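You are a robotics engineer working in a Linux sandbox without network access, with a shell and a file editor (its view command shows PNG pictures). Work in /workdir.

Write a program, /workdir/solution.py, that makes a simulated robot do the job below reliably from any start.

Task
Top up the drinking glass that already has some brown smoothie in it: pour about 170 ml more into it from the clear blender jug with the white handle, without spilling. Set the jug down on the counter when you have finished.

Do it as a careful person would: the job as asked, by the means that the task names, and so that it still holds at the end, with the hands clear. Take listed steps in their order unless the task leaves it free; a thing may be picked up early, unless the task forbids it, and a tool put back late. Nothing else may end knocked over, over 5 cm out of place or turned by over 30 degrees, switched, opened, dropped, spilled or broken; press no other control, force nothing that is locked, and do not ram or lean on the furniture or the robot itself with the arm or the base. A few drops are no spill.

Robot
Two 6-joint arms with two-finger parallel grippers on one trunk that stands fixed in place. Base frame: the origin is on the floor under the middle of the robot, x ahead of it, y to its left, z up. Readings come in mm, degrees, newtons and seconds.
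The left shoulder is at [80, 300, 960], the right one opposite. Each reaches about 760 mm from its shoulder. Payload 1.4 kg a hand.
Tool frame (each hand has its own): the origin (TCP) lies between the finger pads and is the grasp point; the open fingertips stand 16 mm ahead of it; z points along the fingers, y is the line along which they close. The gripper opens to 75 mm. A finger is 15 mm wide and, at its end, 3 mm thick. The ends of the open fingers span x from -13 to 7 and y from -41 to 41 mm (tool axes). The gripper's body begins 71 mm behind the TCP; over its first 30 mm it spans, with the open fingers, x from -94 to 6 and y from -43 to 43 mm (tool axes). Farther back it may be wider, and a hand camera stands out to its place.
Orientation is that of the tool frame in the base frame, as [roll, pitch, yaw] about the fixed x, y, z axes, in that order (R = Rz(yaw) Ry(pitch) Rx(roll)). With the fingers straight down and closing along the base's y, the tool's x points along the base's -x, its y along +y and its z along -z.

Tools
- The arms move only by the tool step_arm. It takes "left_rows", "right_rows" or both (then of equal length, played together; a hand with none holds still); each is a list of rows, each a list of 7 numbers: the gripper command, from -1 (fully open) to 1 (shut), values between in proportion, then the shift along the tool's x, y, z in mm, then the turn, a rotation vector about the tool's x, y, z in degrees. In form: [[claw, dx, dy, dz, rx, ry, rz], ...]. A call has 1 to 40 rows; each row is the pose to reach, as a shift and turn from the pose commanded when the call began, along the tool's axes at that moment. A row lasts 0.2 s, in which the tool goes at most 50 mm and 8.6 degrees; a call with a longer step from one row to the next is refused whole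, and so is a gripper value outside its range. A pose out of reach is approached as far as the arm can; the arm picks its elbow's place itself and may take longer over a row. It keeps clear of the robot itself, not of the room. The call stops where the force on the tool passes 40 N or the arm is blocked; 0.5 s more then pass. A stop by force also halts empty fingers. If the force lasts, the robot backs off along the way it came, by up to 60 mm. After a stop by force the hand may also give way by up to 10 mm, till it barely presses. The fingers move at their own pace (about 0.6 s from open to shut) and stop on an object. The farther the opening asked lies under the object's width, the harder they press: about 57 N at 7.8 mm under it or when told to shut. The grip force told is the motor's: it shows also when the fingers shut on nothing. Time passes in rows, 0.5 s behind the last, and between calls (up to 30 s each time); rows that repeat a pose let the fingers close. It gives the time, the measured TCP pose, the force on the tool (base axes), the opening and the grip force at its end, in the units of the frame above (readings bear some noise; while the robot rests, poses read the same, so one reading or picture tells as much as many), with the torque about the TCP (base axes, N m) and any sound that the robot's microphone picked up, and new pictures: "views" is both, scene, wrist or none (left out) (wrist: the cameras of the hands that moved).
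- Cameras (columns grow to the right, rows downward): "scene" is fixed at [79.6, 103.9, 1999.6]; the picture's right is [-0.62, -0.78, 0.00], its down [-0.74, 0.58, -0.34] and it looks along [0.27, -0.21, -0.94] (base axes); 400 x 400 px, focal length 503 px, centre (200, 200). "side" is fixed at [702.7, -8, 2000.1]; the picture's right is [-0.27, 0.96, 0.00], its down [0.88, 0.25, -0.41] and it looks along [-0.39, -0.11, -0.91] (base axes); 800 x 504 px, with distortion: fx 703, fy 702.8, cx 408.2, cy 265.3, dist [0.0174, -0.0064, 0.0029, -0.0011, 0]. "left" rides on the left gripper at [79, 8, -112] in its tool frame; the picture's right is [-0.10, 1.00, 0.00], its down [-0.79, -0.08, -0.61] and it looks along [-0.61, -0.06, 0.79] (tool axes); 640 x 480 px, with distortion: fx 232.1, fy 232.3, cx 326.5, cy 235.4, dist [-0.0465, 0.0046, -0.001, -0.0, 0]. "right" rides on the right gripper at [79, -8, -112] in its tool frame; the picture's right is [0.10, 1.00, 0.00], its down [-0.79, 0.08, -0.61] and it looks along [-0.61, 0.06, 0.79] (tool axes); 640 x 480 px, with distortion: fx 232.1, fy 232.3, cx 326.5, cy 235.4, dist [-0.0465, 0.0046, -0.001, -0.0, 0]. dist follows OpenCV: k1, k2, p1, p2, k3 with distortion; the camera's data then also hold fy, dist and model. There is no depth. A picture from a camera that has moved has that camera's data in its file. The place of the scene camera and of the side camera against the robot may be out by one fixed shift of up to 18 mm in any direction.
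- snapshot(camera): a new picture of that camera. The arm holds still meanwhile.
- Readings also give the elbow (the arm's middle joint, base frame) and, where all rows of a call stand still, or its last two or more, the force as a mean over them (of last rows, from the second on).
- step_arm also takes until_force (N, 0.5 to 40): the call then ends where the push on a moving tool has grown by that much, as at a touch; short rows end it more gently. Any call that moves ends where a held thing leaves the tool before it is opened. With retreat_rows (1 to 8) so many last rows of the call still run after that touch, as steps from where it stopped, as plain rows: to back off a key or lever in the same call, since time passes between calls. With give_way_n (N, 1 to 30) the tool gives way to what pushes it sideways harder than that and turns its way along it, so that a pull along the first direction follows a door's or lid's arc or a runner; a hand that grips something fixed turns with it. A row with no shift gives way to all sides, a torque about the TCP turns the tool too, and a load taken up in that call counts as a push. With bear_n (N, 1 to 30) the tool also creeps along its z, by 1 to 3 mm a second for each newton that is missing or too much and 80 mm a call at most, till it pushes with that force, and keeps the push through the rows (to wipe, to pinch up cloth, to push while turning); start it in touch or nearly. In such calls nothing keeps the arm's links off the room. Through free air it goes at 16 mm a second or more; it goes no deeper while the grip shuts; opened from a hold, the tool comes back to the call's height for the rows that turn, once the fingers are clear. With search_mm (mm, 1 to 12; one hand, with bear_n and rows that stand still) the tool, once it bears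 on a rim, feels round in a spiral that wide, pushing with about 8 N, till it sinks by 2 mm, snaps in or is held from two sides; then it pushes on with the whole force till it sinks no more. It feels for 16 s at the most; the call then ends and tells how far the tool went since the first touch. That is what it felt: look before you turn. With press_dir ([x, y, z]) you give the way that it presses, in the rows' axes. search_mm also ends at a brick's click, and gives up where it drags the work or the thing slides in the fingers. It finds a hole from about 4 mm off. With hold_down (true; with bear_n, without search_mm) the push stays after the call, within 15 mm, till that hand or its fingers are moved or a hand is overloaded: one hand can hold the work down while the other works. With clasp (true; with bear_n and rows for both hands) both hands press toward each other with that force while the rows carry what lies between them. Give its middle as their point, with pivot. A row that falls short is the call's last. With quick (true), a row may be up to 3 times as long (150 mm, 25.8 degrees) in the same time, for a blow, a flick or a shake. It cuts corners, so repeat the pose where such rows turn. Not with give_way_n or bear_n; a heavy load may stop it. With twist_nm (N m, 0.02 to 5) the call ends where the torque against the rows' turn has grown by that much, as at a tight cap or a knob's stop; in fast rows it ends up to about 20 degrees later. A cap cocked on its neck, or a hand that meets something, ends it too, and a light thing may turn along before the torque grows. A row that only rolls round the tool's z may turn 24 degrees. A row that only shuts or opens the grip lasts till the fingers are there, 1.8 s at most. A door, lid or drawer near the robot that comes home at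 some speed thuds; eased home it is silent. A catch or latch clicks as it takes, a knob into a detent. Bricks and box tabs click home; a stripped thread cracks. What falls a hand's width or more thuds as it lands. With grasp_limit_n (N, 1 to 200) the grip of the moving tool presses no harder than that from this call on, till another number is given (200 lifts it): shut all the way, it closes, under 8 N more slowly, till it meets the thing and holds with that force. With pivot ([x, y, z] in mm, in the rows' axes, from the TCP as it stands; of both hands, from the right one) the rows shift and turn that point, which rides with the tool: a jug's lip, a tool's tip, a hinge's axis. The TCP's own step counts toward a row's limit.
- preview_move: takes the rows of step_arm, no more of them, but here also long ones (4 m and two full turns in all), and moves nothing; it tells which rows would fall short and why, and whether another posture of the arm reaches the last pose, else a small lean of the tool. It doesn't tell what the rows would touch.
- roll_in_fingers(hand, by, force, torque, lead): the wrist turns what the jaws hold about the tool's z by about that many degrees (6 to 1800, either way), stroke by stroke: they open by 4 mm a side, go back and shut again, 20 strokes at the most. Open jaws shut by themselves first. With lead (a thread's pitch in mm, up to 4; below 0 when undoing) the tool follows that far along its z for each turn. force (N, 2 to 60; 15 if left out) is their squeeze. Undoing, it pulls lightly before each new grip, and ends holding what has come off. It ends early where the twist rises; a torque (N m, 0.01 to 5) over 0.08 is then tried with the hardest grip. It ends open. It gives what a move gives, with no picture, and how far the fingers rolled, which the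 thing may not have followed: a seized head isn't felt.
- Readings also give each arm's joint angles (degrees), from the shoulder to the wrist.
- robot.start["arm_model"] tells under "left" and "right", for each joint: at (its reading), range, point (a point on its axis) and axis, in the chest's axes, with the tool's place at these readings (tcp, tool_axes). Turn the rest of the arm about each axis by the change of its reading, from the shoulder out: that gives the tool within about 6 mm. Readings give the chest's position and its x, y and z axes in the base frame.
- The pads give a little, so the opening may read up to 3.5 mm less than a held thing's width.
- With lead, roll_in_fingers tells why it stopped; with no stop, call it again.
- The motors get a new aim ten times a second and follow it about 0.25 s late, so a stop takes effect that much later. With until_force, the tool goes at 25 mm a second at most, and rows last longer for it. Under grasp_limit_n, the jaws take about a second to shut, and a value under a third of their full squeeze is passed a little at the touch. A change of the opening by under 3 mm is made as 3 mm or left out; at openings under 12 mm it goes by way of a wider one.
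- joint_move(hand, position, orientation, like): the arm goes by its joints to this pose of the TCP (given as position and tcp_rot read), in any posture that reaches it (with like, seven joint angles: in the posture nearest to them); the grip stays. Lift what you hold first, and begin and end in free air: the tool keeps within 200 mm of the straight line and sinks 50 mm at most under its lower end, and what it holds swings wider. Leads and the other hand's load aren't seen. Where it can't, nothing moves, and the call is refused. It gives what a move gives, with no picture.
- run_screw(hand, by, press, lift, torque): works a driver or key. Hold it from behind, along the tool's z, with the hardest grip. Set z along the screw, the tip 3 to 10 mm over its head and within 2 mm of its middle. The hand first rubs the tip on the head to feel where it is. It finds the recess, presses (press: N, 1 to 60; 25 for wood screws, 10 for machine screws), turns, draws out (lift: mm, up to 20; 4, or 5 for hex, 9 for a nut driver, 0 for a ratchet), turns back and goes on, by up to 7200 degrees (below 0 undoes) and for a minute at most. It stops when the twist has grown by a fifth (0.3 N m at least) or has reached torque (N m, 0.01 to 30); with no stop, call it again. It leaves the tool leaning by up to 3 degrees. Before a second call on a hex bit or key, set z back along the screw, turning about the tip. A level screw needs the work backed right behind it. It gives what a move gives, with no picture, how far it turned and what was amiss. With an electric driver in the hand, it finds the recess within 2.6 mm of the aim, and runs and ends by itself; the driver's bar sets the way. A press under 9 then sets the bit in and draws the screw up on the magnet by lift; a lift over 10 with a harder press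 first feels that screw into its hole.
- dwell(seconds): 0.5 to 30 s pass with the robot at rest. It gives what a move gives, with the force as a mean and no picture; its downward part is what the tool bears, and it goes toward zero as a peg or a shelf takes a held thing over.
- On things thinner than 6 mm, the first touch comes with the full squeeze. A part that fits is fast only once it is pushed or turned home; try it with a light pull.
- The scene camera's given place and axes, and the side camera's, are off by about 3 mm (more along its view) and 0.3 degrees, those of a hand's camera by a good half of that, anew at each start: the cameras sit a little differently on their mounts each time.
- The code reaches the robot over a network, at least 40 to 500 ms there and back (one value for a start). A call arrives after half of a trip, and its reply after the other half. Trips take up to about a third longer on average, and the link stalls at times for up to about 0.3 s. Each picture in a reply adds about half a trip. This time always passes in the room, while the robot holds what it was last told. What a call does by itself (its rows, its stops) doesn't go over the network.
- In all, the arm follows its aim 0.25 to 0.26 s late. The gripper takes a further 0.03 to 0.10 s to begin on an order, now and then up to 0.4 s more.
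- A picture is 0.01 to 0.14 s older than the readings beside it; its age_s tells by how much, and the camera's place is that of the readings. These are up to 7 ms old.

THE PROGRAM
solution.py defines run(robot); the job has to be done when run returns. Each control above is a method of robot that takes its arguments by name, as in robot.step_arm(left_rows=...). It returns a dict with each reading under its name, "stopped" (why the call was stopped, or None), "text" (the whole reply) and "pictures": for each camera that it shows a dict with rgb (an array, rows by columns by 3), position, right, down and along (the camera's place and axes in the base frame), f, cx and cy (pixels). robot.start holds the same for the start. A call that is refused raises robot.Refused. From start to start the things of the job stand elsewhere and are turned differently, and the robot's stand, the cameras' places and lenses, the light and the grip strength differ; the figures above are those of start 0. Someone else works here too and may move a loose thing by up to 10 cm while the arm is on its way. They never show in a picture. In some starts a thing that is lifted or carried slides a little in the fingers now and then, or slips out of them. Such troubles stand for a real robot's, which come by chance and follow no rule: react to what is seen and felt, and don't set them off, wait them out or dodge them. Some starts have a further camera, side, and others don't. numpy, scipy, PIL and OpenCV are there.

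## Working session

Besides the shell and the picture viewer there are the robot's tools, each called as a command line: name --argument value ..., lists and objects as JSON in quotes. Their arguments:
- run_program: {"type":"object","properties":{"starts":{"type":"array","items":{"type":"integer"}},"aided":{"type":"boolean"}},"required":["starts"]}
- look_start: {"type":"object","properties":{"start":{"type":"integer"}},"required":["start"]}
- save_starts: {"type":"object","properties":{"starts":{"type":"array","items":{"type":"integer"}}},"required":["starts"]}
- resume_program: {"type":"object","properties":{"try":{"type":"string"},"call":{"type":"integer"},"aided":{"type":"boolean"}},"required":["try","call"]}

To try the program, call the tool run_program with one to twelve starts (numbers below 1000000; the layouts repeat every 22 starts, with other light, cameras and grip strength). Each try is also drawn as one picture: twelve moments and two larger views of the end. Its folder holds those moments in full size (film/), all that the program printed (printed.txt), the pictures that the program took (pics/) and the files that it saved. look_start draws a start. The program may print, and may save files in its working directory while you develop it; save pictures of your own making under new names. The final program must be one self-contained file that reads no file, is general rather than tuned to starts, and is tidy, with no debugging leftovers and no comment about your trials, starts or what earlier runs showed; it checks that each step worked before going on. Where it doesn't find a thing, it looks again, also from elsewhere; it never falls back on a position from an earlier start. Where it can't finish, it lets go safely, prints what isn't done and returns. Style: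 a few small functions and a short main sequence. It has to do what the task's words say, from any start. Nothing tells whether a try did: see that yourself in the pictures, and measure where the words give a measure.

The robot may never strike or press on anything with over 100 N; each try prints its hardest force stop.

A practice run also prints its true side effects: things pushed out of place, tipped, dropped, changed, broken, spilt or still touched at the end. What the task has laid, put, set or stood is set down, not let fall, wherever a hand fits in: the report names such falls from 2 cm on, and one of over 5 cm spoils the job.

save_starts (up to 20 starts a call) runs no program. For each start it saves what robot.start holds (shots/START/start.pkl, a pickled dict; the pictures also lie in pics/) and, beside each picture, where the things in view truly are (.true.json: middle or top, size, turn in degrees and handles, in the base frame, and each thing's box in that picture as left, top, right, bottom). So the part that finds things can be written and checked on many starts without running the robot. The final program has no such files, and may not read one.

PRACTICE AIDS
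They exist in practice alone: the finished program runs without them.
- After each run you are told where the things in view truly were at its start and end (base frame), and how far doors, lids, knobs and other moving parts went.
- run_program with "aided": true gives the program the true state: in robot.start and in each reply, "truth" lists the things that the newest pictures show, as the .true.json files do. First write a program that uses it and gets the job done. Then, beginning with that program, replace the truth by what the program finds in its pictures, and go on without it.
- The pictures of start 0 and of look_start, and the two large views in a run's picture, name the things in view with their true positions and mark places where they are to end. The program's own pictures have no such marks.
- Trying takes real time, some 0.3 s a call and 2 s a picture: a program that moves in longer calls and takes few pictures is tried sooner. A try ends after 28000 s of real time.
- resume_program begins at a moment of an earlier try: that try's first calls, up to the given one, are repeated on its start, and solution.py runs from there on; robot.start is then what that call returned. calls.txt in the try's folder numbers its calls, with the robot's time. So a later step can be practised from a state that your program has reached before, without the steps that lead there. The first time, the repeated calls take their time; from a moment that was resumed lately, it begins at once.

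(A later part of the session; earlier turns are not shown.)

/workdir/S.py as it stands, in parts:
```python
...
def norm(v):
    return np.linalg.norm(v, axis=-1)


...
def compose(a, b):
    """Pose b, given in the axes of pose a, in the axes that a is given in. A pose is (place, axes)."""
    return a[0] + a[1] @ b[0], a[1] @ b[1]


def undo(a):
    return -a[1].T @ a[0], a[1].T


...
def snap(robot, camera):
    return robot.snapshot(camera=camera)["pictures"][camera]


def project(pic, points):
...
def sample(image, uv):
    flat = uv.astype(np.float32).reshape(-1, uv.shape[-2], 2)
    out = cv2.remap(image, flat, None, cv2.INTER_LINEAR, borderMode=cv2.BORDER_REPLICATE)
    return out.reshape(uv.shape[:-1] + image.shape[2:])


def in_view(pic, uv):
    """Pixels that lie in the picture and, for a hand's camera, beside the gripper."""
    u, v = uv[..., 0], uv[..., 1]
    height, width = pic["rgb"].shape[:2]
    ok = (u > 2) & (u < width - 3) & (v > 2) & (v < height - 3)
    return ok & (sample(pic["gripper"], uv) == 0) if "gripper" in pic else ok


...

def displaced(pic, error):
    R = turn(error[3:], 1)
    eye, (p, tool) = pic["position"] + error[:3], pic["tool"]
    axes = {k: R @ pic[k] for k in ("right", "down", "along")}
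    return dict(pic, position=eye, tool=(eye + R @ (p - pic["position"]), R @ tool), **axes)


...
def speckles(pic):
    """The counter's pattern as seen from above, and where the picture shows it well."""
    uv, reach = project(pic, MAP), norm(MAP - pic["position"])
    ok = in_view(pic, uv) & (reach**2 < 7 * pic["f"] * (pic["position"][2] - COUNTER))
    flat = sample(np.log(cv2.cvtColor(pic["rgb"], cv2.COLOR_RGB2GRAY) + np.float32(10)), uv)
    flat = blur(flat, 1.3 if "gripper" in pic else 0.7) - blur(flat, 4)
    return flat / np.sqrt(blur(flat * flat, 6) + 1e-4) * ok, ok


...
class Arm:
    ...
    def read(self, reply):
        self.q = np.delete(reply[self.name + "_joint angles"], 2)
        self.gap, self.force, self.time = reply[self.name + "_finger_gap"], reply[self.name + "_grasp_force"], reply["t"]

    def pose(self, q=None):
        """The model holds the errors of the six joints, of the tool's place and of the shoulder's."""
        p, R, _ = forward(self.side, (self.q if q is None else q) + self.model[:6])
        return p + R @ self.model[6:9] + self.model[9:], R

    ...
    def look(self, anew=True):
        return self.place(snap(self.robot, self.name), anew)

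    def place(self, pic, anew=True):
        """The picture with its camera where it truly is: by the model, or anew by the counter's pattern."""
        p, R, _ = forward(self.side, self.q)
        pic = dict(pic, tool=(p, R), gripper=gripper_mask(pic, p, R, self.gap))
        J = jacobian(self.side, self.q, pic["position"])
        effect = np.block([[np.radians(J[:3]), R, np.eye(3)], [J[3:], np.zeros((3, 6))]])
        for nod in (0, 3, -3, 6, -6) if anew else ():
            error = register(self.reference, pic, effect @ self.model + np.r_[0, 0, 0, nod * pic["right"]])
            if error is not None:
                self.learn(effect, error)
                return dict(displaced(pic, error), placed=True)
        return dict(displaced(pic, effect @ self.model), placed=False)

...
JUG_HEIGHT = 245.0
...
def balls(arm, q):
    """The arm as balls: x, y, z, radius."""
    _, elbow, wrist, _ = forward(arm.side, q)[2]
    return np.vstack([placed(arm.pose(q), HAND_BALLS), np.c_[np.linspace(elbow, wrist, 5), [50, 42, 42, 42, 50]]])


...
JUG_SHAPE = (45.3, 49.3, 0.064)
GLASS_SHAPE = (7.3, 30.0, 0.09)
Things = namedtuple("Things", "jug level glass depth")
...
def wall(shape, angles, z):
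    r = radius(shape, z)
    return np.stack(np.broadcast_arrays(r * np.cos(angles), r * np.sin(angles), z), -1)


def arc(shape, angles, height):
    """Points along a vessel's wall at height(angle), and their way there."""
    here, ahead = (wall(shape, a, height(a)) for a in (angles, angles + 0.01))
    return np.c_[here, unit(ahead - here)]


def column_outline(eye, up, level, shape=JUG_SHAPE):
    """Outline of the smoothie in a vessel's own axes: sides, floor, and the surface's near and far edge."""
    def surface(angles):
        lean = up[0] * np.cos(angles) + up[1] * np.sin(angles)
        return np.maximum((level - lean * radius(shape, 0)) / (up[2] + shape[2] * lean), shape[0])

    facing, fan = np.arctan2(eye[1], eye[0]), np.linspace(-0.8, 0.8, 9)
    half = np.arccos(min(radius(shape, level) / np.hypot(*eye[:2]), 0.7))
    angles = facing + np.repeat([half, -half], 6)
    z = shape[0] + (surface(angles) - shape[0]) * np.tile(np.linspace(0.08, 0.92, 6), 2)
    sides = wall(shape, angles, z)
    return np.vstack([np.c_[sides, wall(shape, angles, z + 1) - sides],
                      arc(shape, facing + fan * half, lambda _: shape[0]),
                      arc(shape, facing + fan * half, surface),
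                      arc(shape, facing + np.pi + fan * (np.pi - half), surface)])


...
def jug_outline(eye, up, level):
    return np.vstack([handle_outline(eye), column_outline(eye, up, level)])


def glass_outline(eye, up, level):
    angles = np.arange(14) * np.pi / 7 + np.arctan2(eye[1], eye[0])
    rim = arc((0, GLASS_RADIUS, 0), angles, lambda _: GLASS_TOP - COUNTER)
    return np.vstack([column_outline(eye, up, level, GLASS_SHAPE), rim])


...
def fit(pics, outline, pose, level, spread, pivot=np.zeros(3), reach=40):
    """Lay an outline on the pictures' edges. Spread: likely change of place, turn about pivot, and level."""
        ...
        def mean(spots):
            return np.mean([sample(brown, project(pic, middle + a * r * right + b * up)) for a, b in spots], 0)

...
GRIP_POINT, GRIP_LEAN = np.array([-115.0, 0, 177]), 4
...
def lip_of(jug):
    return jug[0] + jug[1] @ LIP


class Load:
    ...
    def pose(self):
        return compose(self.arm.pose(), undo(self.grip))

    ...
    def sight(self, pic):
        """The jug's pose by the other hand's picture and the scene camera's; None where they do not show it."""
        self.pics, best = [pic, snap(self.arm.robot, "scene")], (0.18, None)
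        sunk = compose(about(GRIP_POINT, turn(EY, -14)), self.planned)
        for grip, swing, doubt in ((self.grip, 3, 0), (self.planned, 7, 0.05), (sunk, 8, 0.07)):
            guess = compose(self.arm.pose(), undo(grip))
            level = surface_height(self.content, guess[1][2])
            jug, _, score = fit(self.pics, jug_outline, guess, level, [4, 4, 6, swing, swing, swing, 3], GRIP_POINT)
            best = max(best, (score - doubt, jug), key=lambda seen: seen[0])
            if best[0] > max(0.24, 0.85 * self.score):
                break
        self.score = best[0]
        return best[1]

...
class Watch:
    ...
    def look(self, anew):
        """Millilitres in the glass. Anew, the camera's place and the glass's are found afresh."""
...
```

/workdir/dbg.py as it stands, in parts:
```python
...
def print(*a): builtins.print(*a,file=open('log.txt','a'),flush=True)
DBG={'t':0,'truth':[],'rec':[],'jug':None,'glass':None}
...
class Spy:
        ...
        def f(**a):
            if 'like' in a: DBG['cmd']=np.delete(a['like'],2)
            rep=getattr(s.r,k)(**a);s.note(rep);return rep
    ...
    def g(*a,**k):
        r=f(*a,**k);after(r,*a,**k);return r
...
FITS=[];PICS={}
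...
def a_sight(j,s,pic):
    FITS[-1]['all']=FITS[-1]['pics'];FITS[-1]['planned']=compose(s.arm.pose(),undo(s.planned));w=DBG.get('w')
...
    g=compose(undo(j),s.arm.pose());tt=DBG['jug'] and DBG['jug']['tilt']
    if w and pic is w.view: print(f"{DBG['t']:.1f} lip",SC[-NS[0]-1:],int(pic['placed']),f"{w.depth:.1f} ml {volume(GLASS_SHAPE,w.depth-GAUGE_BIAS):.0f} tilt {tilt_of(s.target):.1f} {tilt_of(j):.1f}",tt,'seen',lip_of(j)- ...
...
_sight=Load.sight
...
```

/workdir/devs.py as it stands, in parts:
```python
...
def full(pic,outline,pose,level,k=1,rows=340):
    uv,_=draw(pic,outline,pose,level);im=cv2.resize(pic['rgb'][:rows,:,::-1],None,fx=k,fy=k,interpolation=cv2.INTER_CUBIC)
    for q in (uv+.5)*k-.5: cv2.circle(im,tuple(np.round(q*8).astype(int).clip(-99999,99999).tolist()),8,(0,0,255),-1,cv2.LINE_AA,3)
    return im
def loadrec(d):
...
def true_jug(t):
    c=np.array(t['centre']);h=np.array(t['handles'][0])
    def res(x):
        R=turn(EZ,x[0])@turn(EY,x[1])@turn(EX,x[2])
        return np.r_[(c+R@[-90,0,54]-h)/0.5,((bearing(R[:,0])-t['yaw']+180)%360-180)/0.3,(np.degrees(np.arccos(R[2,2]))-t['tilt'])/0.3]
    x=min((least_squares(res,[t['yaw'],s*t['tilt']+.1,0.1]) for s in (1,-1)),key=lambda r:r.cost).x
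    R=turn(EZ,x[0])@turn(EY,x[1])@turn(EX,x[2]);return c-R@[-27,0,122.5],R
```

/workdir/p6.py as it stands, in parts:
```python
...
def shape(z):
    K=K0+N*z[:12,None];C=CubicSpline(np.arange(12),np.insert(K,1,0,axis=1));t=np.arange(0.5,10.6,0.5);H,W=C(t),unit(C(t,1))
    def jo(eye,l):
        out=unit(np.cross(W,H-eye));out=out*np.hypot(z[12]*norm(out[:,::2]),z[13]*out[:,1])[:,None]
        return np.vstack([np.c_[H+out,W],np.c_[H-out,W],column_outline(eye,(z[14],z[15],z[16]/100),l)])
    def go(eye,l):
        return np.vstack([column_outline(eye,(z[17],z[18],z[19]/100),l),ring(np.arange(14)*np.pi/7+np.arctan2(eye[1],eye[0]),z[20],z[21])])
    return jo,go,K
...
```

```bash
cd /workdir; cat dbg.py; echo ------; cat p27.py; echo -----; cat mkset2.py; echo ----; cat lg.sh; cat mk.sh
```

```text
import builtins,pickle,traceback
np.set_printoptions(precision=1,suppress=True,linewidth=200)
def print(*a): builtins.print(*a,file=open('log.txt','a'),flush=True)
DBG={'t':0,'truth':[],'rec':[],'jug':None,'glass':None}
def true_jug(t):
    c=np.array(t['centre']);h=np.array(t['handles'][0])
    def res(x):
        R=turn(EZ,x[0])@turn(EY,x[1])@turn(EX,x[2])
        return np.r_[(c+R@[-90,0,54]-h)/0.5,((bearing(R[:,0])-t['yaw']+180)%360-180)/0.3,(np.degrees(np.arccos(R[2,2]))-t['tilt'])/0.3]
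    x=min((least_squares(res,[t['yaw'],s*t['tilt']+.1,0.1]) for s in (1,-1)),key=lambda r:r.cost).x
    R=turn(EZ,x[0])@turn(EY,x[1])@turn(EX,x[2]);return c-R@[-27,0,122.5],R
class Spy:
    def __init__(s,r): s.r=r;s.start=r.start;s.Refused=r.Refused;s.note(r.start)
    def note(s,rep):
        DBG['t']=rep.get('t',DBG['t'])
        if 't' in rep: DBG['rep']=rep
        for t in rep.get('truth') or []:
            if 'jug' in t['name']: DBG['jug']=t
            if 'patterned' in t['name']: DBG['glass']=np.r_[t['centre'][:2],940]
        if rep.get('stopped'): print('  STOPPED',rep['t'],rep['stopped'])
        if 'thud' in rep.get('text',''): print('  SOUND',rep['t'],rep['text'][-200:])
    def __getattr__(s,k):
        def f(**a):
            if 'like' in a: DBG['cmd']=np.delete(a['like'],2)
            rep=getattr(s.r,k)(**a);s.note(rep);return rep
        return f
def wrap(owner,name,after):
    f=owner[name] if isinstance(owner,dict) else getattr(owner,name)
    def g(*a,**k):
        r=f(*a,**k);after(r,*a,**k);return r
    if isinstance(owner,dict): owner[name]=g
    else: setattr(owner,name,g)
def slim(p): return {k:v for k,v in p.items() if k!='colours'}
def tj():
    t=DBG['jug'];return f"true yaw {t['yaw']} tilt {t['tilt']} {t['centre']}" if t else ''
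GL=globals();SC=[];NS=[1]
FITS=[];PICS={}
def a_fit(r,pics,outline,pose,level,*a,**k):
    SC.append(round(float(r[2]),2))
    for p in pics: PICS.setdefault(id(p['rgb']),p)
    FITS.append(dict(t=DBG['t'],pics=[id(p['rgb']) for p in pics],outline=outline.__name__,start=(pose,level),args=a,result=r,jug=DBG['jug'],glass=DBG['glass']))
wrap(GL,'fit',a_fit)
_go=Arm.go
MOVES=[]
def go(s,*a,**k):
    q0=s.q.copy()
    try: _go(s,*a,**k)
    finally:
        w=s.weight*sag(s.side,s.goal,s.centre);rel=''
        if s.gap<40 and DBG['jug'] and 'grip' in DBG:
            j=true_jug(DBG['jug']);g=compose(undo(j),s.pose());rel=f"inhand {g[0]-DBG['grip'][0]} {rotvec(DBG['grip'][1]@g[1].T)} foot {j[0][2]-940-50*np.sin(np.radians(tilt_of(j))):.0f} tilt {tilt_of(j):.0f}"
        MOVES.append((s.side,q0,s.goal.copy(),w,s.trim.copy(),s.q.copy(),s.weight,DBG.get('cmd')))
        builtins.print(f"{DBG['t']:.1f}",s.name[0],'goal',s.goal.round().astype(int),'q-goal',s.q-s.goal,'err',s.pose()[0]-s.pose(s.goal)[0],'w',round(s.weight,1),'gap',s.gap,DBG['rep'][s.name+'_grasp_force'],rel,file=open('moves.txt','a'))
Arm.go=go
def a_find(r,pics):
    if r:
        DBG.setdefault('first',r);DBG['last']=r
        if DBG['jug']: DBG['off']=r.glass-DBG['glass']
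    print(f"{DBG['t']:.0f} find",len(pics),[[round(float(f['result'][2]),2) for f in FITS if f['outline']=='jug_outline'][-1],max(SC[-14:])],*( [r.jug,round(r.level,1),r.glass[:2],round(r.depth,1)] if r else [None]),tj(),DBG['glass'])
wrap(GL,'find_things',a_find)
def a_step(st,*a):
    z=(turn(EY,-GRIP_LEAN)@st.grip[1])[:,2];b=bearing(z);print(f"PLAN {st.arm.name[0].upper()}{'+' if b<0 else '-'} p{np.degrees(np.arcsin(-z[2])):.0f} s{90-abs(b):.0f} {'POUR' if st.lookout is not None else 'turn'} {(st.yaw+180)%360-180:.0f} ({st.cost:.2f})",'' if st.place is None else (st.place-a[1].jug[:2]).round());DBG['grip']=st.grip
wrap(GL,'next_step',a_step)
wrap(GL,'inspect',lambda r,*a:print(f"{DBG['t']:.0f} inspect",SC[-2:]))
wrap(GL,'require_glass',lambda r,*a:FITS[-2]['outline']=='glass_outline' and FITS[-9]['outline']=='glass_outline' and print(f"{DBG['t']:.0f} glass low",SC[-15],max(SC[-14:])))
wrap(GL,'reach_handle',lambda r,*a:print(f"{DBG['t']:.0f} reach",SC[-2:],FITS[-1]['result'][0][0],round(bearing(FITS[-1]['result'][0][1][:,0])),tj()))
def terr(j):
    if not DBG['jug']: return ''
    T=true_jug(DBG['jug']);return f"err {j[0]-T[0]-DBG['off']} {rotvec(T[1].T@j[1])}"
def lip_true():
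    if not DBG['jug']: return ''
    j=true_jug(DBG['jug']);return j[0]+j[1]@LIP-DBG['glass']
def a_sight(j,s,pic):
    FITS[-1]['all']=FITS[-1]['pics'];FITS[-1]['planned']=compose(s.arm.pose(),undo(s.planned));w=DBG.get('w')
    if not j: return print(f"{DBG['t']:.0f} sight None",SC[-NS[0]:],tj())
    g=compose(undo(j),s.arm.pose());tt=DBG['jug'] and DBG['jug']['tilt']
    if w and pic is w.view: print(f"{DBG['t']:.1f} lip",SC[-NS[0]-1:],int(pic['placed']),f"{w.depth:.1f} ml {volume(GLASS_SHAPE,w.depth-GAUGE_BIAS):.0f} tilt {tilt_of(s.target):.1f} {tilt_of(j):.1f}",tt,'seen',lip_of(j)-w.glass,'true',lip_true(),g[0]-DBG['grip'][0],rotvec(DBG['grip'][1]@g[1].T))
    else: print(f"{DBG['t']:.0f} check",SC[-NS[0]:],'gap',s.arm.gap,g[0]-DBG['grip'][0],rotvec(DBG['grip'][1]@g[1].T),terr(j),tt)
_sight=Load.sight
def sight(s,pic):
    n=len(SC);r=_sight(s,pic);NS[0]=len(SC)-n;a_sight(r,s,pic);return r
Load.sight=sight
wrap(Watch,'look',lambda r,w,a:DBG.update(w=w))
_pour=pour
def pour(load,watch,yaw,goal):
    print(f"{DBG['t']:.0f} POUR brim {brim_tilt(load.content)} have {volume(GLASS_SHAPE,watch.depth-GAUGE_BIAS):.0f} goal {goal:.0f}");DBG['w']=watch;_pour(load,watch,yaw,goal)
wrap(GL,'fill_glass',lambda r,*a:print(f"{DBG['t']:.0f} filled {DBG['w'].depth:.1f} ml {volume(GLASS_SHAPE,DBG['w'].depth-GAUGE_BIAS):.0f}"))
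_run=run
def run(robot):
    try: _run(Spy(robot))
    except Exception: print(*traceback.format_exc().splitlines()[-1:],[f.name for f in traceback.extract_tb(__import__('sys').exc_info()[2])],SC[-2:])
    a,b=DBG.get('first'),DBG.get('last')
    print('END',DBG['t'],a and f'glass +{volume(GLASS_SHAPE,b.depth)-volume(GLASS_SHAPE,a.depth):.0f} jug -{volume(JUG_SHAPE,a.level)-volume(JUG_SHAPE,b.level):.0f}')
    pickle.dump((FITS,{k:{n:cv2.imencode('.png',v)[1] if n in ('rgb','gripper') else v for n,v in slim(p).items()} for k,p in PICS.items()}),open('rec.pkl','wb'))
    pickle.dump(MOVES,open('moves.pkl','wb'))
------
from devs import *
import sys
from multiprocessing import Pool
SET=pickle.load(open(sys.argv[1],'rb'))
class FA(Arm):
    def __init__(s,side): s.side=side;s.model=np.zeros(12)
def dec(p): return {k:cv2.imdecode(v,-1) if k in('rgb','gripper') else v for k,v in p.items()}
def masked(pic,body,grow):
    mask=pic['gripper'].copy() if 'gripper' in pic else np.zeros(pic['rgb'].shape[:2],np.uint8)
    for uv,b in zip(project(pic,body[:,:3]),body):
        cv2.circle(mask,tuple(int(x) for x in uv),int((b[3]+grow)*pic['f']/((b[:3]-pic['position'])@pic['along'])),255,-1)
    return dict(pic,gripper=mask)
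OUT=(0,49.4,0.064)
def shell(eye,up,level):
    facing=np.arctan2(eye[1],eye[0]);half=np.arccos(min(60/np.hypot(*eye[:2]),0.7))
    angles=facing+np.repeat([half,-half],8);z=np.tile(np.linspace(10,225,8),2);s=wall(OUT,angles,z)
    return np.vstack([np.c_[s,wall(OUT,angles,z+1)-s],arc(OUT,np.linspace(0.6,2*np.pi-0.6,12),lambda _:JUG_HEIGHT),arc(OUT,facing+np.linspace(-.8,.8,5)*half,lambda _:0)])
def rich(eye,up,level): return np.vstack([jug_outline(eye,up,level),shell(eye,up,level)])
VAR={'base':(None,jug_outline),'mask':(0,jug_outline),'rich':(None,rich),'both':(0,rich)}
def one(i):
    d,t,pics,T,level,side,q,res=SET[i];pics=[dec(p) for p in pics];arm=FA(side);body=balls(arm,q);body[:,:3]+=T[0]+T[1]@GRIP_POINT-arm.pose(q)[0]
    out=[]
    for name,(grow,outline) in VAR.items():
        P=pics if grow is None else [masked(p,body,grow) for p in pics];r=np.random.default_rng(i);es=[]
        for k in range(2):
            p,R=about(GRIP_POINT,turn(r.normal(0,3,3),1));pose=compose(T,(p+r.normal(0,3,3),R))
            for _ in range(3): pose,_,sc=fit(P,outline,pose,level,[4,4,6,3,3,3,3],GRIP_POINT)
            es.append(norm((lip_of(pose)-lip_of(T))[:2]))
        out.append(es)
    return d,out
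if __name__=='__main__':
    res=Pool(2).map(one,range(len(SET)));print(*VAR)
    for d in sorted({r[0] for r in res}):
        a=np.array([r[1] for r in res if r[0]==d]);print(d,len(a),' '.join(f'{x.mean():4.0f}/{x.max():3.0f}' for x in a.transpose(1,0,2)))
    a=np.array([r[1] for r in res]).transpose(1,0,2).reshape(len(VAR),-1);print(np.percentile(a,[50,90,98],axis=1))
-----
from devs import *
import glob,sys
out=[]
for d in sorted(sum([glob.glob(f'runs/{a}*') for a in sys.argv[2:]],[])):
    F=loadrec(d);M=pickle.load(open(d+'/moves.pkl','rb'));ts=[float(l.split()[0]) for l in open(d+'/moves.txt')];n=0;seen=set();off=None
    for f in F:
        if f['outline']=='glass_outline' and len(f['pics'])==1: off=f['result'][0][0]-f['glass']
        if f['outline']=='jug_outline' and len(f['pics'])==2 and f['jug']['tilt']>55 and off is not None and id(f['pics'][1]) not in seen:
            seen.add(id(f['pics'][1]));n+=1
            if n%7!=2: continue
            m=[m for m,t in zip(M,ts) if t<=f['t']+.01 and m[6]>3][-1];T=true_jug(f['jug']);T=(T[0]+off*[1,1,0],T[1])
            pics=[{k:cv2.imencode('.png',v)[1] if k in('rgb','gripper') else v for k,v in p.items() if k!='colours'} for p in f['pics']]
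            out.append((d[5:],f['t'],pics,T,f['start'][1],m[0],m[5],f['result']))
pickle.dump(out,open(sys.argv[1],'wb'));print(len(out))
----
#!/bin/bash
# lg.sh RUNNO [pattern]: condensed logs
for d in runs/$1*; do echo "== $d"; grep -E "${2:-PLAN|again|Not done|POUR|filled|END|STOP|SOUND|run_path|Error|None}" $d/log.txt | cut -c1-${3:-150} | sed 's/  */ /g' | tr '\n' '|'; echo; done
#!/bin/bash
# mk.sh extra.py -> solution.py ; always refreshes S.py (library only)
for f in src/[a-y]_*.py; do cat $f; echo; echo; done > S.py
if [ -n "$1" ]; then cat S.py $1 > solution.py; fi
```

```bash
cd /workdir; cat devs.py; cat p26.py; ls runs | tail -12; du -sh runs; df -h . | tail -1
```

```text
from S import *
import pickle,time
np.set_printoptions(precision=1,suppress=True,linewidth=200)
ST=[0,1,3,4,5,6,7,8,9,11,13,16]
def load12(s):
    r=pickle.load(open(f'runs/012_start{s}/rec.pkl','rb'))
    for k,p in r.items():
        if isinstance(p,dict) and 'hand' in p:
            side=SIDE[p['hand']];A=np.array([p['right'],p['down'],p['along']]).T
            B=np.array([[-0.1*side,1,0],[-0.79,-0.08*side,-0.61],[-0.61,-0.06*side,0.79]]).T
            R=A@np.linalg.inv(B);p['tool']=(p['position']-R@[79,8*side,-112],R);p['gripper']=gripper_mask(p,p['position']-R@[79,8*side,-112],R,75)
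    return r
def overlay(pic,outline,pose,level,size=130,up=110):
    p,R=pose;uv,_=draw(pic,outline,pose,level);c=project(pic,p+up*R[:,2]);h=size*pic['f']/norm(pic['position']-p-up*EZ)
    k=180/h;M=np.array([[k,0,180-k*c[0]],[0,k,180-k*c[1]]])
    im=cv2.warpAffine(pic['rgb'][...,::-1],M,(360,360),flags=cv2.INTER_CUBIC)
    for q in uv@M[:,:2].T+M[:,2]: cv2.circle(im,tuple(np.round(q*8).astype(int).clip(-9999,9999).tolist()),8,(0,0,255),-1,cv2.LINE_AA,3)
    return im
def sheet(rows,f='v/a.png'):
    n=max(len(r) for r in rows)
    cv2.imwrite(f,np.vstack([np.hstack(r+[0*r[0]]*(n-len(r))) for r in rows]))

def full(pic,outline,pose,level,k=1,rows=340):
    uv,_=draw(pic,outline,pose,level);im=cv2.resize(pic['rgb'][:rows,:,::-1],None,fx=k,fy=k,interpolation=cv2.INTER_CUBIC)
    for q in (uv+.5)*k-.5: cv2.circle(im,tuple(np.round(q*8).astype(int).clip(-99999,99999).tolist()),8,(0,0,255),-1,cv2.LINE_AA,3)
    return im
def loadrec(d):
    import glob
    d=d if '/' in d else sorted(glob.glob('runs/*_start'+d))[-1]
    F,P=pickle.load(open(d+'/rec.pkl','rb'))
    for p in P.values():
        for n in ('rgb','gripper'):
            if n in p: p[n]=cv2.imdecode(p[n],-1)
    for f in F: f['pics']=[P[k] for k in f['pics']];f['all']=[P[k] for k in f.get('all',[])]
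    return F
def zoom(pic,marks,box=None,width=640):
    """marks: list of (uv,colour); upright crop"""
    uv=np.vstack([m[0] for m in marks]);lo,hi=(uv.min(0)-25,uv.max(0)+25) if box is None else box
    c=(lo+hi)/2;k=min(width/(hi-lo)[0],width*0.62/(hi-lo)[1]);k=-k if 'gripper' in pic else k;H=int(width*0.62)
    M=np.array([[k,0,width/2-k*c[0]],[0,k,H/2-k*c[1]]])
    im=cv2.warpAffine(pic['rgb'][...,::-1],M,(width,H),flags=cv2.INTER_CUBIC)
    for u,col in marks:
        for q in u@M[:,:2].T+M[:,2]: cv2.circle(im,tuple(np.round(q*8).astype(int).clip(-99999,99999).tolist()),9,col,-1,cv2.LINE_AA,3)
    return im
def true_jug(t):
    c=np.array(t['centre']);h=np.array(t['handles'][0])
    def res(x):
        R=turn(EZ,x[0])@turn(EY,x[1])@turn(EX,x[2])
        return np.r_[(c+R@[-90,0,54]-h)/0.5,((bearing(R[:,0])-t['yaw']+180)%360-180)/0.3,(np.degrees(np.arccos(R[2,2]))-t['tilt'])/0.3]
    x=min((least_squares(res,[t['yaw'],s*t['tilt']+.1,0.1]) for s in (1,-1)),key=lambda r:r.cost).x
    R=turn(EZ,x[0])@turn(EY,x[1])@turn(EX,x[2]);return c-R@[-27,0,122.5],R
from devs import *
import sys
F=loadrec(sys.argv[1]);rows=[]
for t0 in map(float,sys.argv[2:]):
    f=[f for f in F if f['outline']=='jug_outline' and len(f['pics'])==2 and f['t']>=t0][0]
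    off=[g for g in F if g['outline']=='glass_outline' and g['t']<=f['t'] and len(g['pics'])==1][-1]
    off=off['result'][0][0]-off['glass'];T=true_jug(f['jug']);T=(T[0]+off,T[1])
    print(f['t'],off,f['result'][2],fit(f['pics'],jug_outline,T,f['result'][1],[2,2,2,.5,.5,.5,5],GRIP_POINT)[1:])
    lv=fit(f['pics'],jug_outline,T,f['result'][1],[2,2,2,.5,.5,.5,8],GRIP_POINT)[1]
    rows.append([zoom(p,[(draw(p,jug_outline,T,lv)[0],(0,255,0)),(draw(p,jug_outline,*f['result'][:2])[0],(0,0,255))],width=700) for p in f['pics']])
sheet(rows)
038_start3
038_start5
038_start7
038_start8
039_start1
039_start12
039_start13
039_start17
039_start18
039_start5
039_start8
039_start9
4.1G	runs
/dev/vda        252G  6.0G   76G   8% /
```

```bash
cd /workdir; cp -r src src_bak5; python - <<'E'
import re
def sub(f,a,b,n=1):
    s=open(f).read();assert a in s,(f,a);open(f,'w').write(s.replace(a,b))
sub('src/b_cam.py','''"""Pixels that lie in the picture and, for a hand's camera, beside the gripper."""''','''"""Pixels that lie in the picture and are not hidden by the robot."""''')
sub('src/b_cam.py','''sample(pic["gripper"], uv) == 0) if "gripper" in pic else ok''','''sample(pic["hidden"], uv) == 0) if "hidden" in pic else ok''')
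sub('src/b_cam.py','''1.3 if "gripper" in pic''','''1.3 if "tool" in pic''')
sub('src/b_cam.py','''def displaced(''','''def hide(pic, body):
    """The picture with what these balls cover marked as hidden."""
    mask = np.zeros(pic["rgb"].shape[:2], np.uint8) + pic.get("hidden", 0)
    for *centre, size in body:
        depth = (centre - pic["position"]) @ pic["along"]
        if depth > 0.3 * norm(centre - pic["position"]):
            cv2.circle(mask, project(pic, centre).astype(int).tolist(), int(size * pic["f"] / depth), 255, -1)
    return dict(pic, hidden=mask)


def displaced(''')
sub('src/c_arm.py','gripper=gripper_mask','hidden=gripper_mask')
sub('src/e_see.py','''def glass_outline(''','''def whole_jug_outline(eye, up, level):
    """The same with the clear wall's sides, rim and foot."""
    facing, half = np.arctan2(eye[1], eye[0]), np.arccos(min(60 / np.hypot(*eye[:2]), 0.7))
    return np.vstack([jug_outline(eye, up, level),
                      sides(JUG_WALL, facing + np.repeat([half, -half], 8), np.tile(np.linspace(10, 225, 8), 2)),
                      arc(JUG_WALL, np.linspace(0.6, 2 * np.pi - 0.6, 12), lambda _: JUG_HEIGHT),
                      arc(JUG_WALL, facing + np.linspace(-0.8, 0.8, 5) * half, lambda _: 0)])


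def glass_outline(''')
sub('src/e_see.py','''def column_outline(''','''def sides(shape, angles, z):
    """Points on a vessel's wall, and the way up the wall."""
    here = wall(shape, angles, z)
    return np.c_[here, wall(shape, angles, z + 1) - here]


def column_outline(''')
sub('src/e_see.py','''    sides = wall(shape, angles, z)
    return np.vstack([np.c_[sides, wall(shape, angles, z + 1) - sides],''','''    return np.vstack([sides(shape, angles, z),''')
sub('src/e_see.py','''GLASS_SHAPE =''','''JUG_WALL = (0, 49.4, 0.064)
GLASS_SHAPE =''')
sub('src/g_act.py','''        self.pics, best = [pic, snap(self.arm.robot, "scene")], (0.18, None)
''','''        body, best = balls(self.arm, self.arm.q), (0.15, None)
        self.pics = [hide(pic, body), hide(snap(self.arm.robot, "scene"), body)]
''')
sub('src/g_act.py','fit(self.pics, jug_outline,','fit(self.pics, whole_jug_outline,')
sub('dbg.py',"('rgb','gripper')","('rgb','hidden')")
sub('devs.py',"for n in ('rgb','gripper'):\n            if n in p: p[n]=cv2.imdecode(p[n],-1)","if 'gripper' in p: p['hidden']=p.pop('gripper')\n        for n in ('rgb','hidden'):\n            if n in p: p[n]=cv2.imdecode(p[n],-1)")
sub('devs.py',"k=-k if 'gripper' in pic","k=-k if 'tool' in pic")
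sub('devs.py',"f['all']=[P[k] for k in f.get('all',[])]","f['all']=[P[k] for k in f.get('all',[])];f['own']=P.get(f.get('own'))")
sub('dbg.py','''    n=len(SC);r=_sight(s,pic);NS[0]=len(SC)-n;a_sight(r,s,pic);return r''','''    n=len(SC);r=_sight(s,pic);NS[0]=len(SC)-n;a_sight(r,s,pic)
    if OWN and (DBG.setdefault('k',0)%2==0):
        a=s.arm;keep=a.model.copy(),list(a.records);own=a.look();a.model,a.records=keep
        own['modelpose']=a.pose();PICS[id(own['rgb'])]=own;FITS[-1]['own']=id(own['rgb'])
    DBG['k']=DBG.get('k',0)+1
    return r
OWN=True''')
sub('dbg.py',"PICS.setdefault(id(p['rgb']),p)","PICS.setdefault(id(p['rgb'])+id(p.get('hidden')),p)")
sub('dbg.py',"pics=[id(p['rgb']) for p in pics]","pics=[id(p['rgb'])+id(p.get('hidden')) for p in pics]")
E
./mk.sh dbg.py; python -c "import solution"; grep -n '"gripper"' S.py
```

```text
(no output)
```

```bash
cd /workdir; sed -i "s/id(p\['rgb'\])+id(p.get('hidden'))/(id(p['rgb']),id(p.get('hidden')))/g" dbg.py; ./mk.sh dbg.py; python -c "import solution"; echo ok
```

```text
ok
```

run_program --starts '[5,15,16,19,20,0]' --aided true

```text
start 5: the program ran to its end; ended at 330 s after 351 calls; force stops 0; side effects: none; picture: runs/040_start5/film.png
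truly, at the start (base frame, mm): blender jug middle [640.0, -109.0, 1063.0], turned -102.0 degrees; patterned glass middle [597.0, 157.0, 997.0], turned -31.0 degrees; right counter cupboard door middle [527.0, -279.0, 530.0], turned to 0.0 degrees (shut 0.0, open 108.0)
truly, at the end (base frame, mm): blender jug middle [541.0, -13.0, 1063.0], turned -103.0 degrees; patterned glass middle [597.0, 157.0, 997.0], turned -31.0 degrees
truly, parts that move: right counter cupboard door turns from 0 (shut) to 108 (open) degrees: 0 at the start, 0 to 0 on the way, 0 at the end; pulse button slides from 0 (shut) to 4 (open) mm: -0 at the start, -0 to -0 on the way, -0 at the end; blender speed dial turns from 0 (shut) to 135 (open) degrees: 0 at the start, 0 to 0 on the way, 0 at the end; top left drawer slides from 0 (shut) to 475 (open) mm: 0 at the start, 0 to 0 on the way, 0 at the end

start 15: the program ran to its end; ended at 146 s after 193 calls; force stops 0; side effects: none; picture: runs/040_start15/film.png
truly, at the start (base frame, mm): blender jug middle [559.0, -155.0, 1063.0], turned 85.0 degrees; patterned glass middle [513.0, 59.0, 997.0], turned 89.0 degrees; top left drawer middle [624.0, 445.0, 813.0], slid to 0.0 (shut 0.0, open 475.0); pulse button middle [653.0, 540.0, 986.0], slid to -0.0 (shut 0.0, open 4.0)
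truly, at the end (base frame, mm): blender jug middle [555.0, -155.0, 1063.0], turned 85.0 degrees; patterned glass middle [513.0, 59.0, 997.0], turned 89.0 degrees
truly, parts that move: top left drawer slides from 0 (shut) to 475 (open) mm: 0 at the start, 0 to 0 on the way, 0 at the end; pulse button slides from 0 (shut) to 4 (open) mm: -0 at the start, -0 to -0 on the way, -0 at the end

start 16: the program ran to its end; ended at 205 s after 214 calls; force stops 0; side effects: none; picture: runs/040_start16/film.png
truly, at the start (base frame, mm): blender jug middle [511.0, -63.0, 1063.0], turned -2.0 degrees; patterned glass middle [672.0, 222.0, 997.0], turned 171.0 degrees; top left drawer middle [624.0, 495.0, 813.0], slid to 0.0 (shut 0.0, open 475.0)
truly, at the end (base frame, mm): blender jug middle [508.0, -56.0, 1063.0], turned -1.0 degrees; patterned glass middle [672.0, 222.0, 997.0], turned 171.0 degrees
truly, parts that move: top left drawer slides from 0 (shut) to 475 (open) mm: 0 at the start, 0 to 0 on the way, 0 at the end

start 19: the program ran to its end; ended at 241 s after 222 calls; force stops 0; side effects: none; picture: runs/040_start19/film.png
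truly, at the start (base frame, mm): blender jug middle [550.0, -117.0, 1063.0], turned 7.0 degrees; patterned glass middle [524.0, 96.0, 997.0], turned -57.0 degrees; pulse button middle [603.0, 490.0, 986.0], slid to -0.0 (shut 0.0, open 4.0); top left drawer middle [574.0, 395.0, 813.0], slid to 0.0 (shut 0.0, open 475.0); blender speed dial middle [597.0, 550.0, 993.0], turned to 0.0 degrees (shut 0.0, open 135.0); spinach leaf middle [643.0, -463.0, 960.0], turned -101.0 degrees; spinach leaf middle [656.0, -586.0, 958.0], turned -124.0 degrees; blender base middle [697.0, 525.0, 1005.0], turned -90.0 degrees
truly, at the end (base frame, mm): blender jug middle [550.0, -110.0, 1063.0], turned 9.0 degrees; patterned glass middle [524.0, 96.0, 997.0], turned -57.0 degrees; pulse button middle [603.0, 490.0, 986.0], slid to -0.0 (shut 0.0, open 4.0)
truly, parts that move: pulse button slides from 0 (shut) to 4 (open) mm: -0 at the start, -0 to -0 on the way, -0 at the end; top left drawer slides from 0 (shut) to 475 (open) mm: 0 at the start, 0 to 0 on the way, 0 at the end; blender speed dial turns from 0 (shut) to 135 (open) degrees: 0 at the start, 0 to 0 on the way, 0 at the end

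start 20: the program ran to its end; ended at 132 s after 233 calls; force stops 0; side effects: none; picture: runs/040_start20/film.png
truly, at the start (base frame, mm): blender jug middle [484.0, -109.0, 1063.0], turned 4.0 degrees; patterned glass middle [556.0, 262.0, 997.0], turned -114.0 degrees; top left drawer middle [574.0, 495.0, 813.0], slid to 0.0 (shut 0.0, open 475.0); pulse button middle [603.0, 590.0, 986.0], slid to -0.0 (shut 0.0, open 4.0); spinach leaf middle [643.0, -363.0, 960.0], turned -101.0 degrees; spinach leaf middle [656.0, -486.0, 958.0], turned -124.0 degrees; dish cloth middle [465.0, -828.0, 941.0], its own corners [[350.0, -784.0, 941.0], [351.0, -785.0, 943.0], [569.0, -769.0, 943.0], [569.0, -767.0, 941.0]], 52% lying open
truly, at the end (base frame, mm): blender jug middle [490.0, -104.0, 1063.0], turned 8.0 degrees; patterned glass middle [556.0, 262.0, 997.0], turned -114.0 degrees; spinach leaf middle [643.0, -363.0, 960.0], turned -101.0 degrees
truly, parts that move: top left drawer slides from 0 (shut) to 475 (open) mm: 0 at the start, 0 to 0 on the way, 0 at the end; pulse button slides from 0 (shut) to 4 (open) mm: -0 at the start, -0 to -0 on the way, -0 at the end

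start 0: the program ran to its end; ended at 131 s after 200 calls; force stops 0; side effects: none; picture: runs/040_start0/film.png
truly, at the start (base frame, mm): blender jug middle [451.0, -132.0, 1063.0], turned 111.0 degrees; patterned glass middle [437.0, 62.0, 997.0], turned 128.0 degrees; top left drawer middle [574.0, 445.0, 813.0], slid to 0.0 (shut 0.0, open 475.0); pulse button middle [603.0, 540.0, 986.0], slid to -0.0 (shut 0.0, open 4.0); blender speed dial middle [597.0, 600.0, 993.0], turned to 0.0 degrees (shut 0.0, open 135.0); spinach leaf middle [643.0, -413.0, 960.0], turned -101.0 degrees; spinach leaf middle [656.0, -536.0, 958.0], turned -124.0 degrees
truly, at the end (base frame, mm): blender jug middle [445.0, -139.0, 1063.0], turned 112.0 degrees; patterned glass middle [437.0, 62.0, 997.0], turned 128.0 degrees
truly, parts that move: top left drawer slides from 0 (shut) to 475 (open) mm: 0 at the start, 0 to 0 on the way, 0 at the end; pulse button slides from 0 (shut) to 4 (open) mm: -0 at the start, -0 to -0 on the way, -0 at the end; blender speed dial turns from 0 (shut) to 135 (open) degrees: 0 at the start, 0 to 0 on the way, 0 at the end
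```

```bash
cd /workdir; ./lg.sh 040 "" 90; grep -h " lip " runs/040_start5/log.txt | awk 'NR%3==0' | cut -c1-190 | sed 's/  */ /g'; grep -h " check " runs/040_start5/log.txt | awk 'NR%3==0' | cut -c1-150| sed 's/  */ /g'
```

```text
== runs/040_start0
PLAN R+ p10 s0 POUR 90 (2.17) |59 POUR brim 68.5 have 107 goal 280|113 filled 88.2 ml 282|END 129.9 glass +179 jug -165|
== runs/040_start15
PLAN R+ p10 s0 POUR 90 (2.11) |64 POUR brim 67.0 have 102 goal 277|126 filled 88.8 ml 285|END 144.4 glass +189 jug -182|
== runs/040_start16
PLAN L+ p10 s0 POUR 40 (3.04) |96 POUR brim 69.0 have 103 goal 278|172 filled 88.4 ml 283|END 202.3 glass +185 jug -176|
== runs/040_start19
PLAN L+ p10 s0 POUR 20 (3.03) |111 POUR brim 68.5 have 98 goal 275|196 filled 86.3 ml 274|END 237.9 glass +181 jug -170|
== runs/040_start20
PLAN L+ p10 s0 POUR 40 (2.85) |65 POUR brim 67.0 have 103 goal 277|109 filled 88.5 ml 284|END 130.7 glass +171 jug -169|
== runs/040_start5
PLAN L- p3 s0 turn -103 (5.14) [-60. 50.]|Trying again: the handle is not before the hand|PLAN L- p10 s0 turn -103 (5.08) [-60. 50.]|PLAN L- p10 s0 turn -104 (4.56) [-59. 50.]|Trying again: the handle is not before the hand|PLAN L- p10 s0 turn -103 (4.55) [-59. 50.]|PLAN L- p10 s0 POUR -60 (3.44) |227 POUR brim 69.0 have 100 goal 275|290 filled 88.3 ml 283|END 327.7 glass +184 jug -174|
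213.2 lip [0.54, 0.25] 1 40.8 ml 100 tilt 21.0 21.2 20 seen [-23.9 38.8 243. ] true [-20.7 39.1 244.1] [-0.1 -5.3 3.2] [-1.1 3. -1.6]
221.4 lip [0.53, 0.25] 1 41.0 ml 100 tilt 52.5 48.6 51 seen [ -5.9 -0.3 170.7] true [ -0.3 5. 158.3] [ 0.8 -8. 2. ] [-4.1 -1.4 -6.5]
226.7 lip [0.53, 0.24, 0.24, 0.24] 1 40.9 ml 100 tilt 63.0 61.9 63 seen [ 2.5 5.7 151.3] true [ -7.7 -0.8 145.2] [-1.2 -4.4 1.2] [-4.9 0.2 0.4]
235.9 lip [0.53, 0.22, 0.22, 0.21] 1 40.6 ml 99 tilt 66.6 67.5 68 seen [ -6. 6.6 143.6] true [-10.7 2.9 139.7] [-3.2 -3. 1.7] [-2.9 0.8 -0.8]
243.6 lip [0.53, 0.21, 0.21, 0.2] 1 53.1 ml 143 tilt 69.8 69.6 70 seen [ -1. 6.5 148.1] true [ -8.8 2.3 145.3] [-3.2 -6. 4.1] [-5.1 0. -0.7]
250.6 lip [0.52, 0.2, 0.2, 0.19] 1 67.8 ml 198 tilt 71.9 73.5 72 seen [ -9.9 5.2 144.1] true [-10.8 1.5 146.1] [-5.6 0.2 1.5] [-0.3 1.8 0.2]
258.2 lip [0.49, 0.21, 0.21, 0.2] 1 82.3 ml 257 tilt 72.5 74.5 73 seen [-13.9 2. 140.3] true [ -9.7 0.4 142.1] [-5. -3.6 0.5] [ 0.1 1.9 -1.6]
265.2 lip [0.49, 0.2, 0.2, 0.19] 1 84.8 ml 268 tilt 73.2 72.8 74 seen [ 0.7 6.1 146.2] true [ -8.9 0.2 142.5] [-4.7 -4.7 5.2] [-5.1 -0.5 -0.1]
180 check [0.25] gap 17.2 [ 5.3 -5.5 6.3] [-3.1 3.6 -1.7] err [-0.7 11.1 -1.1] [-1.4 1. 0.3] 2
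189 check [0.26] gap 17.2 [ 3.2 -5.6 2.9] [-2.4 3.3 -2.3] err [-1.4 7.1 1.1] [-1. 0.4 -0.2] 2
196 check [0.26] gap 17.2 [-1.9 -1.2 2. ] [-3.7 2.8 0.5] err [-4.9 1.8 1.5] [-2.1 1.3 2.7] 2
272 check [0.24] gap 16.8 [-2.4 2.9 -4. ] [ 0.7 2.5 -0.1] err [1.5 4.5 9.3] [2.1 1.7 2.3] 59
279 check [0.2, 0.2, 0.19] gap 16.8 [ 2.7 -12. 6.2] [-1.6 0.3 -4.1] err [2. 4.9 3.3] [ 0.1 -1.1 -1.8] 28
287 check [0.23, 0.24, 0.23] gap 17.2 [-1.3 -4.4 6.2] [-3.9 -0.1 -2.9] err [-5.4 -8.3 3.2] [-1.9 -1.4 -1.2] 1
295 check [0.24, 0.23, 0.23] gap 17.2 [ 0.7 -0.1 6.6] [-4.9 1.9 3. ] err [-6.4 2.1 -2.3] [-2.9 1.3 4.7] 1
303 check [0.22, 0.22, 0.22] gap 17.2 [ 2.7 -3.6 4.5] [-2.4 2.5 -1.4] err [-2.8 6.7 -1.3] [-1.4 0.3 1. ] 1
310 check [0.24] gap 17.2 [ 3.3 -3.6 8. ] [-3.1 3.4 -1.9] err [-1. 12.5 -2.7] [-1. 1.4 -0.2] 1
```

```bash
cd /workdir; cat > p28.py <<'E'
from devs import *
import sys
rows=[]
for s in (5,15,16,0):
    F=loadrec(f'runs/040_start{s}');G=[f for f in F if f.get('own') and f['jug']['tilt']>60]
    print(s,len(G),[int(f['own']['placed']) for f in F if f.get('own')])
    f=G[len(G)//2];off=[g for g in F if g['outline']=='glass_outline' and g['t']<=f['t'] and len(g['pics'])==1][-1];off=off['result'][0][0]-off['glass']
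    T=true_jug(f['jug']);T=(T[0]+off*[1,1,0],T[1])
    rows.append(full(f['own'],whole_jug_outline,T,f['result'][1],rows=400))
cv2.imwrite('v/a.png',np.vstack([np.hstack(rows[:2]),np.hstack(rows[2:])]))
E
python p28.py
```

```text
5 9 [0, 0, 0, 0, 0, 0, 0, 0, 1, 1, 1, 1, 1, 1, 1, 1, 1, 1, 1, 1, 0, 0, 0, 0, 0, 0]
15 8 [0, 0, 0, 0, 0, 0, 0, 0, 0, 0, 0, 0, 0, 0, 0, 0, 0, 0, 0, 0]
16 9 [0, 0, 0, 0, 0, 0, 1, 1, 1, 1, 1, 1, 1, 1, 1, 1, 1, 1, 0, 0, 0, 0, 0]
0 11 [0, 0, 0, 0, 1, 1, 1, 1, 1, 1, 1, 1, 1, 1, 1, 1, 1, 1, 0, 0, 0]
```

View /workdir/v/a.png

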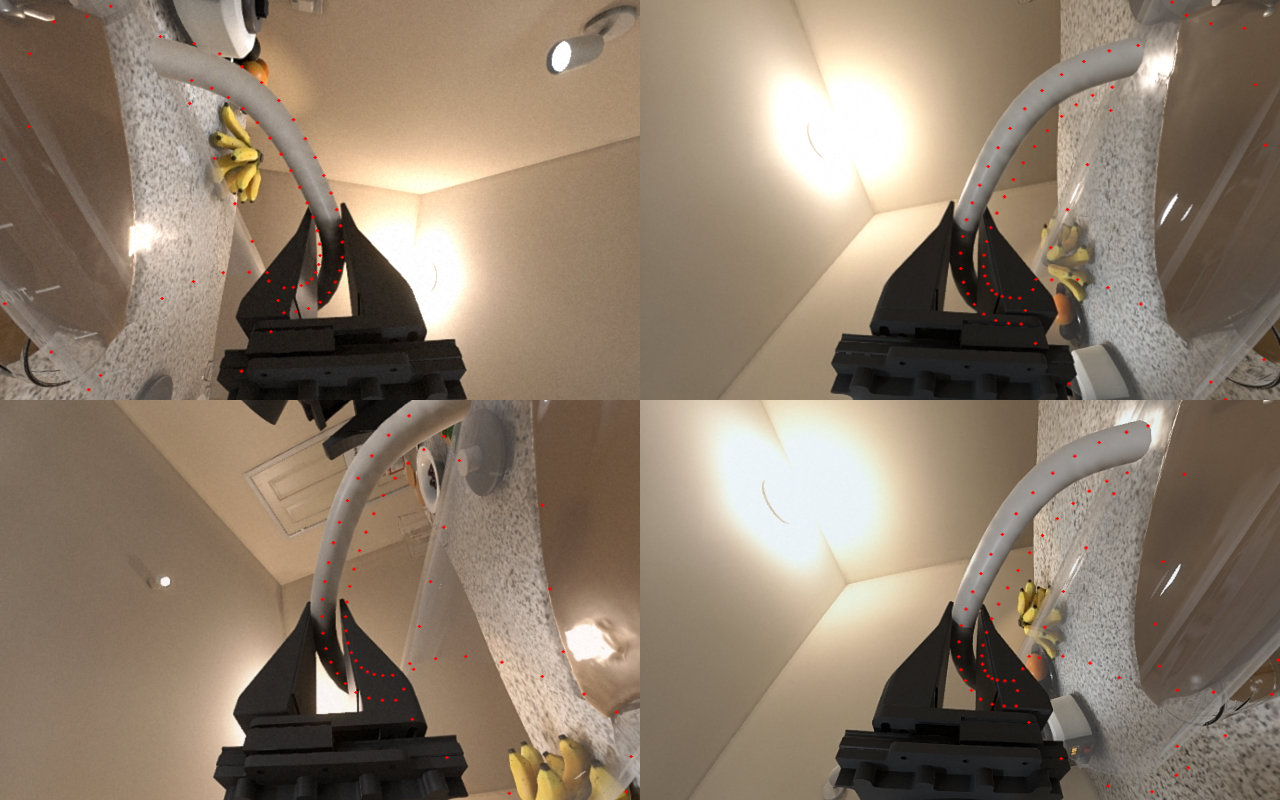

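```bash
cd /workdir; cat > p29.py <<'E'
from devs import *
import sys
from multiprocessing import Pool
def run1(s):
    F=loadrec(f'runs/040_start{s}');out=[]
    for f in F:
        if not(f.get('own') and f['jug']['tilt']>45): continue
        off=[g for g in F if g['outline']=='glass_outline' and g['t']<=f['t'] and len(g['pics'])==1][-1];off=off['result'][0][0]-off['glass']
        T=true_jug(f['jug']);T=(T[0]+off*[1,1,0],T[1]);own=f['own'];lv=f['start'][1]
        e=lambda j:(lip_of(j)-lip_of(T))
        g0=compose(undo(f['planned']),own['modelpose']);start=compose(own['tool'],undo(g0))
        a=start
        for _ in range(2): a,_,sa=fit([own],whole_jug_outline,a,lv,[5,5,5,4,4,4,3],GRIP_POINT)
        b=start
        for _ in range(2): b,_,sb=fit([own],handle_outline,b,lv,[5,5,5,4,4,4,3],GRIP_POINT)
        c,_,sc=fit(f['pics'],whole_jug_outline,a,lv,[3,3,3,1.5,1.5,1.5,3],GRIP_POINT)
        d,_,sd=fit(f['pics']+[own],whole_jug_outline,a,lv,[3,3,3,2,2,2,3],GRIP_POINT)
        out.append(np.r_[own['placed'],e(f['result'][0]),e(start),e(a),e(b),e(c),e(d),sa,sb,sc,sd])
    return s,np.array(out)
if __name__=='__main__':
    print('placed | online | planned+reg | own whole | own handle | own then two | three')
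    for s,a in Pool(2).map(run1,(5,15,16,19,20,0)):
        print(s,len(a),a[:,0].mean().round(1),*[f'{a[:,i:i+3].mean(0).round()}±{norm(a[:,i:i+2].std(0)):.0f}' for i in range(1,19,3)],a[:,19:].mean(0)*100)
E
time python p29.py
```

```text
placed | online | planned+reg | own whole | own handle | own then two | three
5 11 1.0 [-3.  1.  1.]±7 [ 1. -1.  1.]±2 [1. 1. 1.]±2 [3. 2. 1.]±6 [ 1.  3. -0.]±3 [-0.  3. -1.]±2 [27.8 33.9 21.1 20.9]
15 11 0.0 [ 2. -3. -1.]±4 [4. 0. 7.]±2 [ 4. -3.  5.]±2 [12. -7. -2.]±3 [ 3. -2.  0.]±4 [ 3. -2.  5.]±2 [31.7 37.8 23.2 22.3]
16 11 1.0 [-1. -1.  2.]±8 [ 9. -3.  6.]±2 [-0. -3.  6.]±4 [  7. -15.   4.]±2 [0. 0. 4.]±3 [-3.  0.  5.]±3 [31.8 33.7 25.5 24.6]
19 10 1.0 [-1. -0.  2.]±1 [4. 4. 7.]±2 [ 3. -5.  2.]±2 [ 5. -9.  2.]±5 [-1. -1.  2.]±1 [ 0. -1. -1.]±2 [29.1 29.2 27.8 25.6]
20 12 0.0 [-5. -1. -1.]±7 [ 10. -11.   2.]±2 [ 3. -6.  5.]±2 [  9. -13.   6.]±4 [-1. -4.  1.]±4 [ 3. -6.  5.]±5 [34.8 38.2 24.6 23.2]
0 12 1.0 [12. -5.  2.]±5 [-27.   2.   6.]±1 [-10.  -5.   4.]±19 [-26.  -6.   6.]±4 [ 2. -6.  2.]±12 [ 4. -4.  3.]±7 [30.7 37.1 22.7 23.4]
real	0m30.444s
user	0m58.690s
sys	0m0.531s
```

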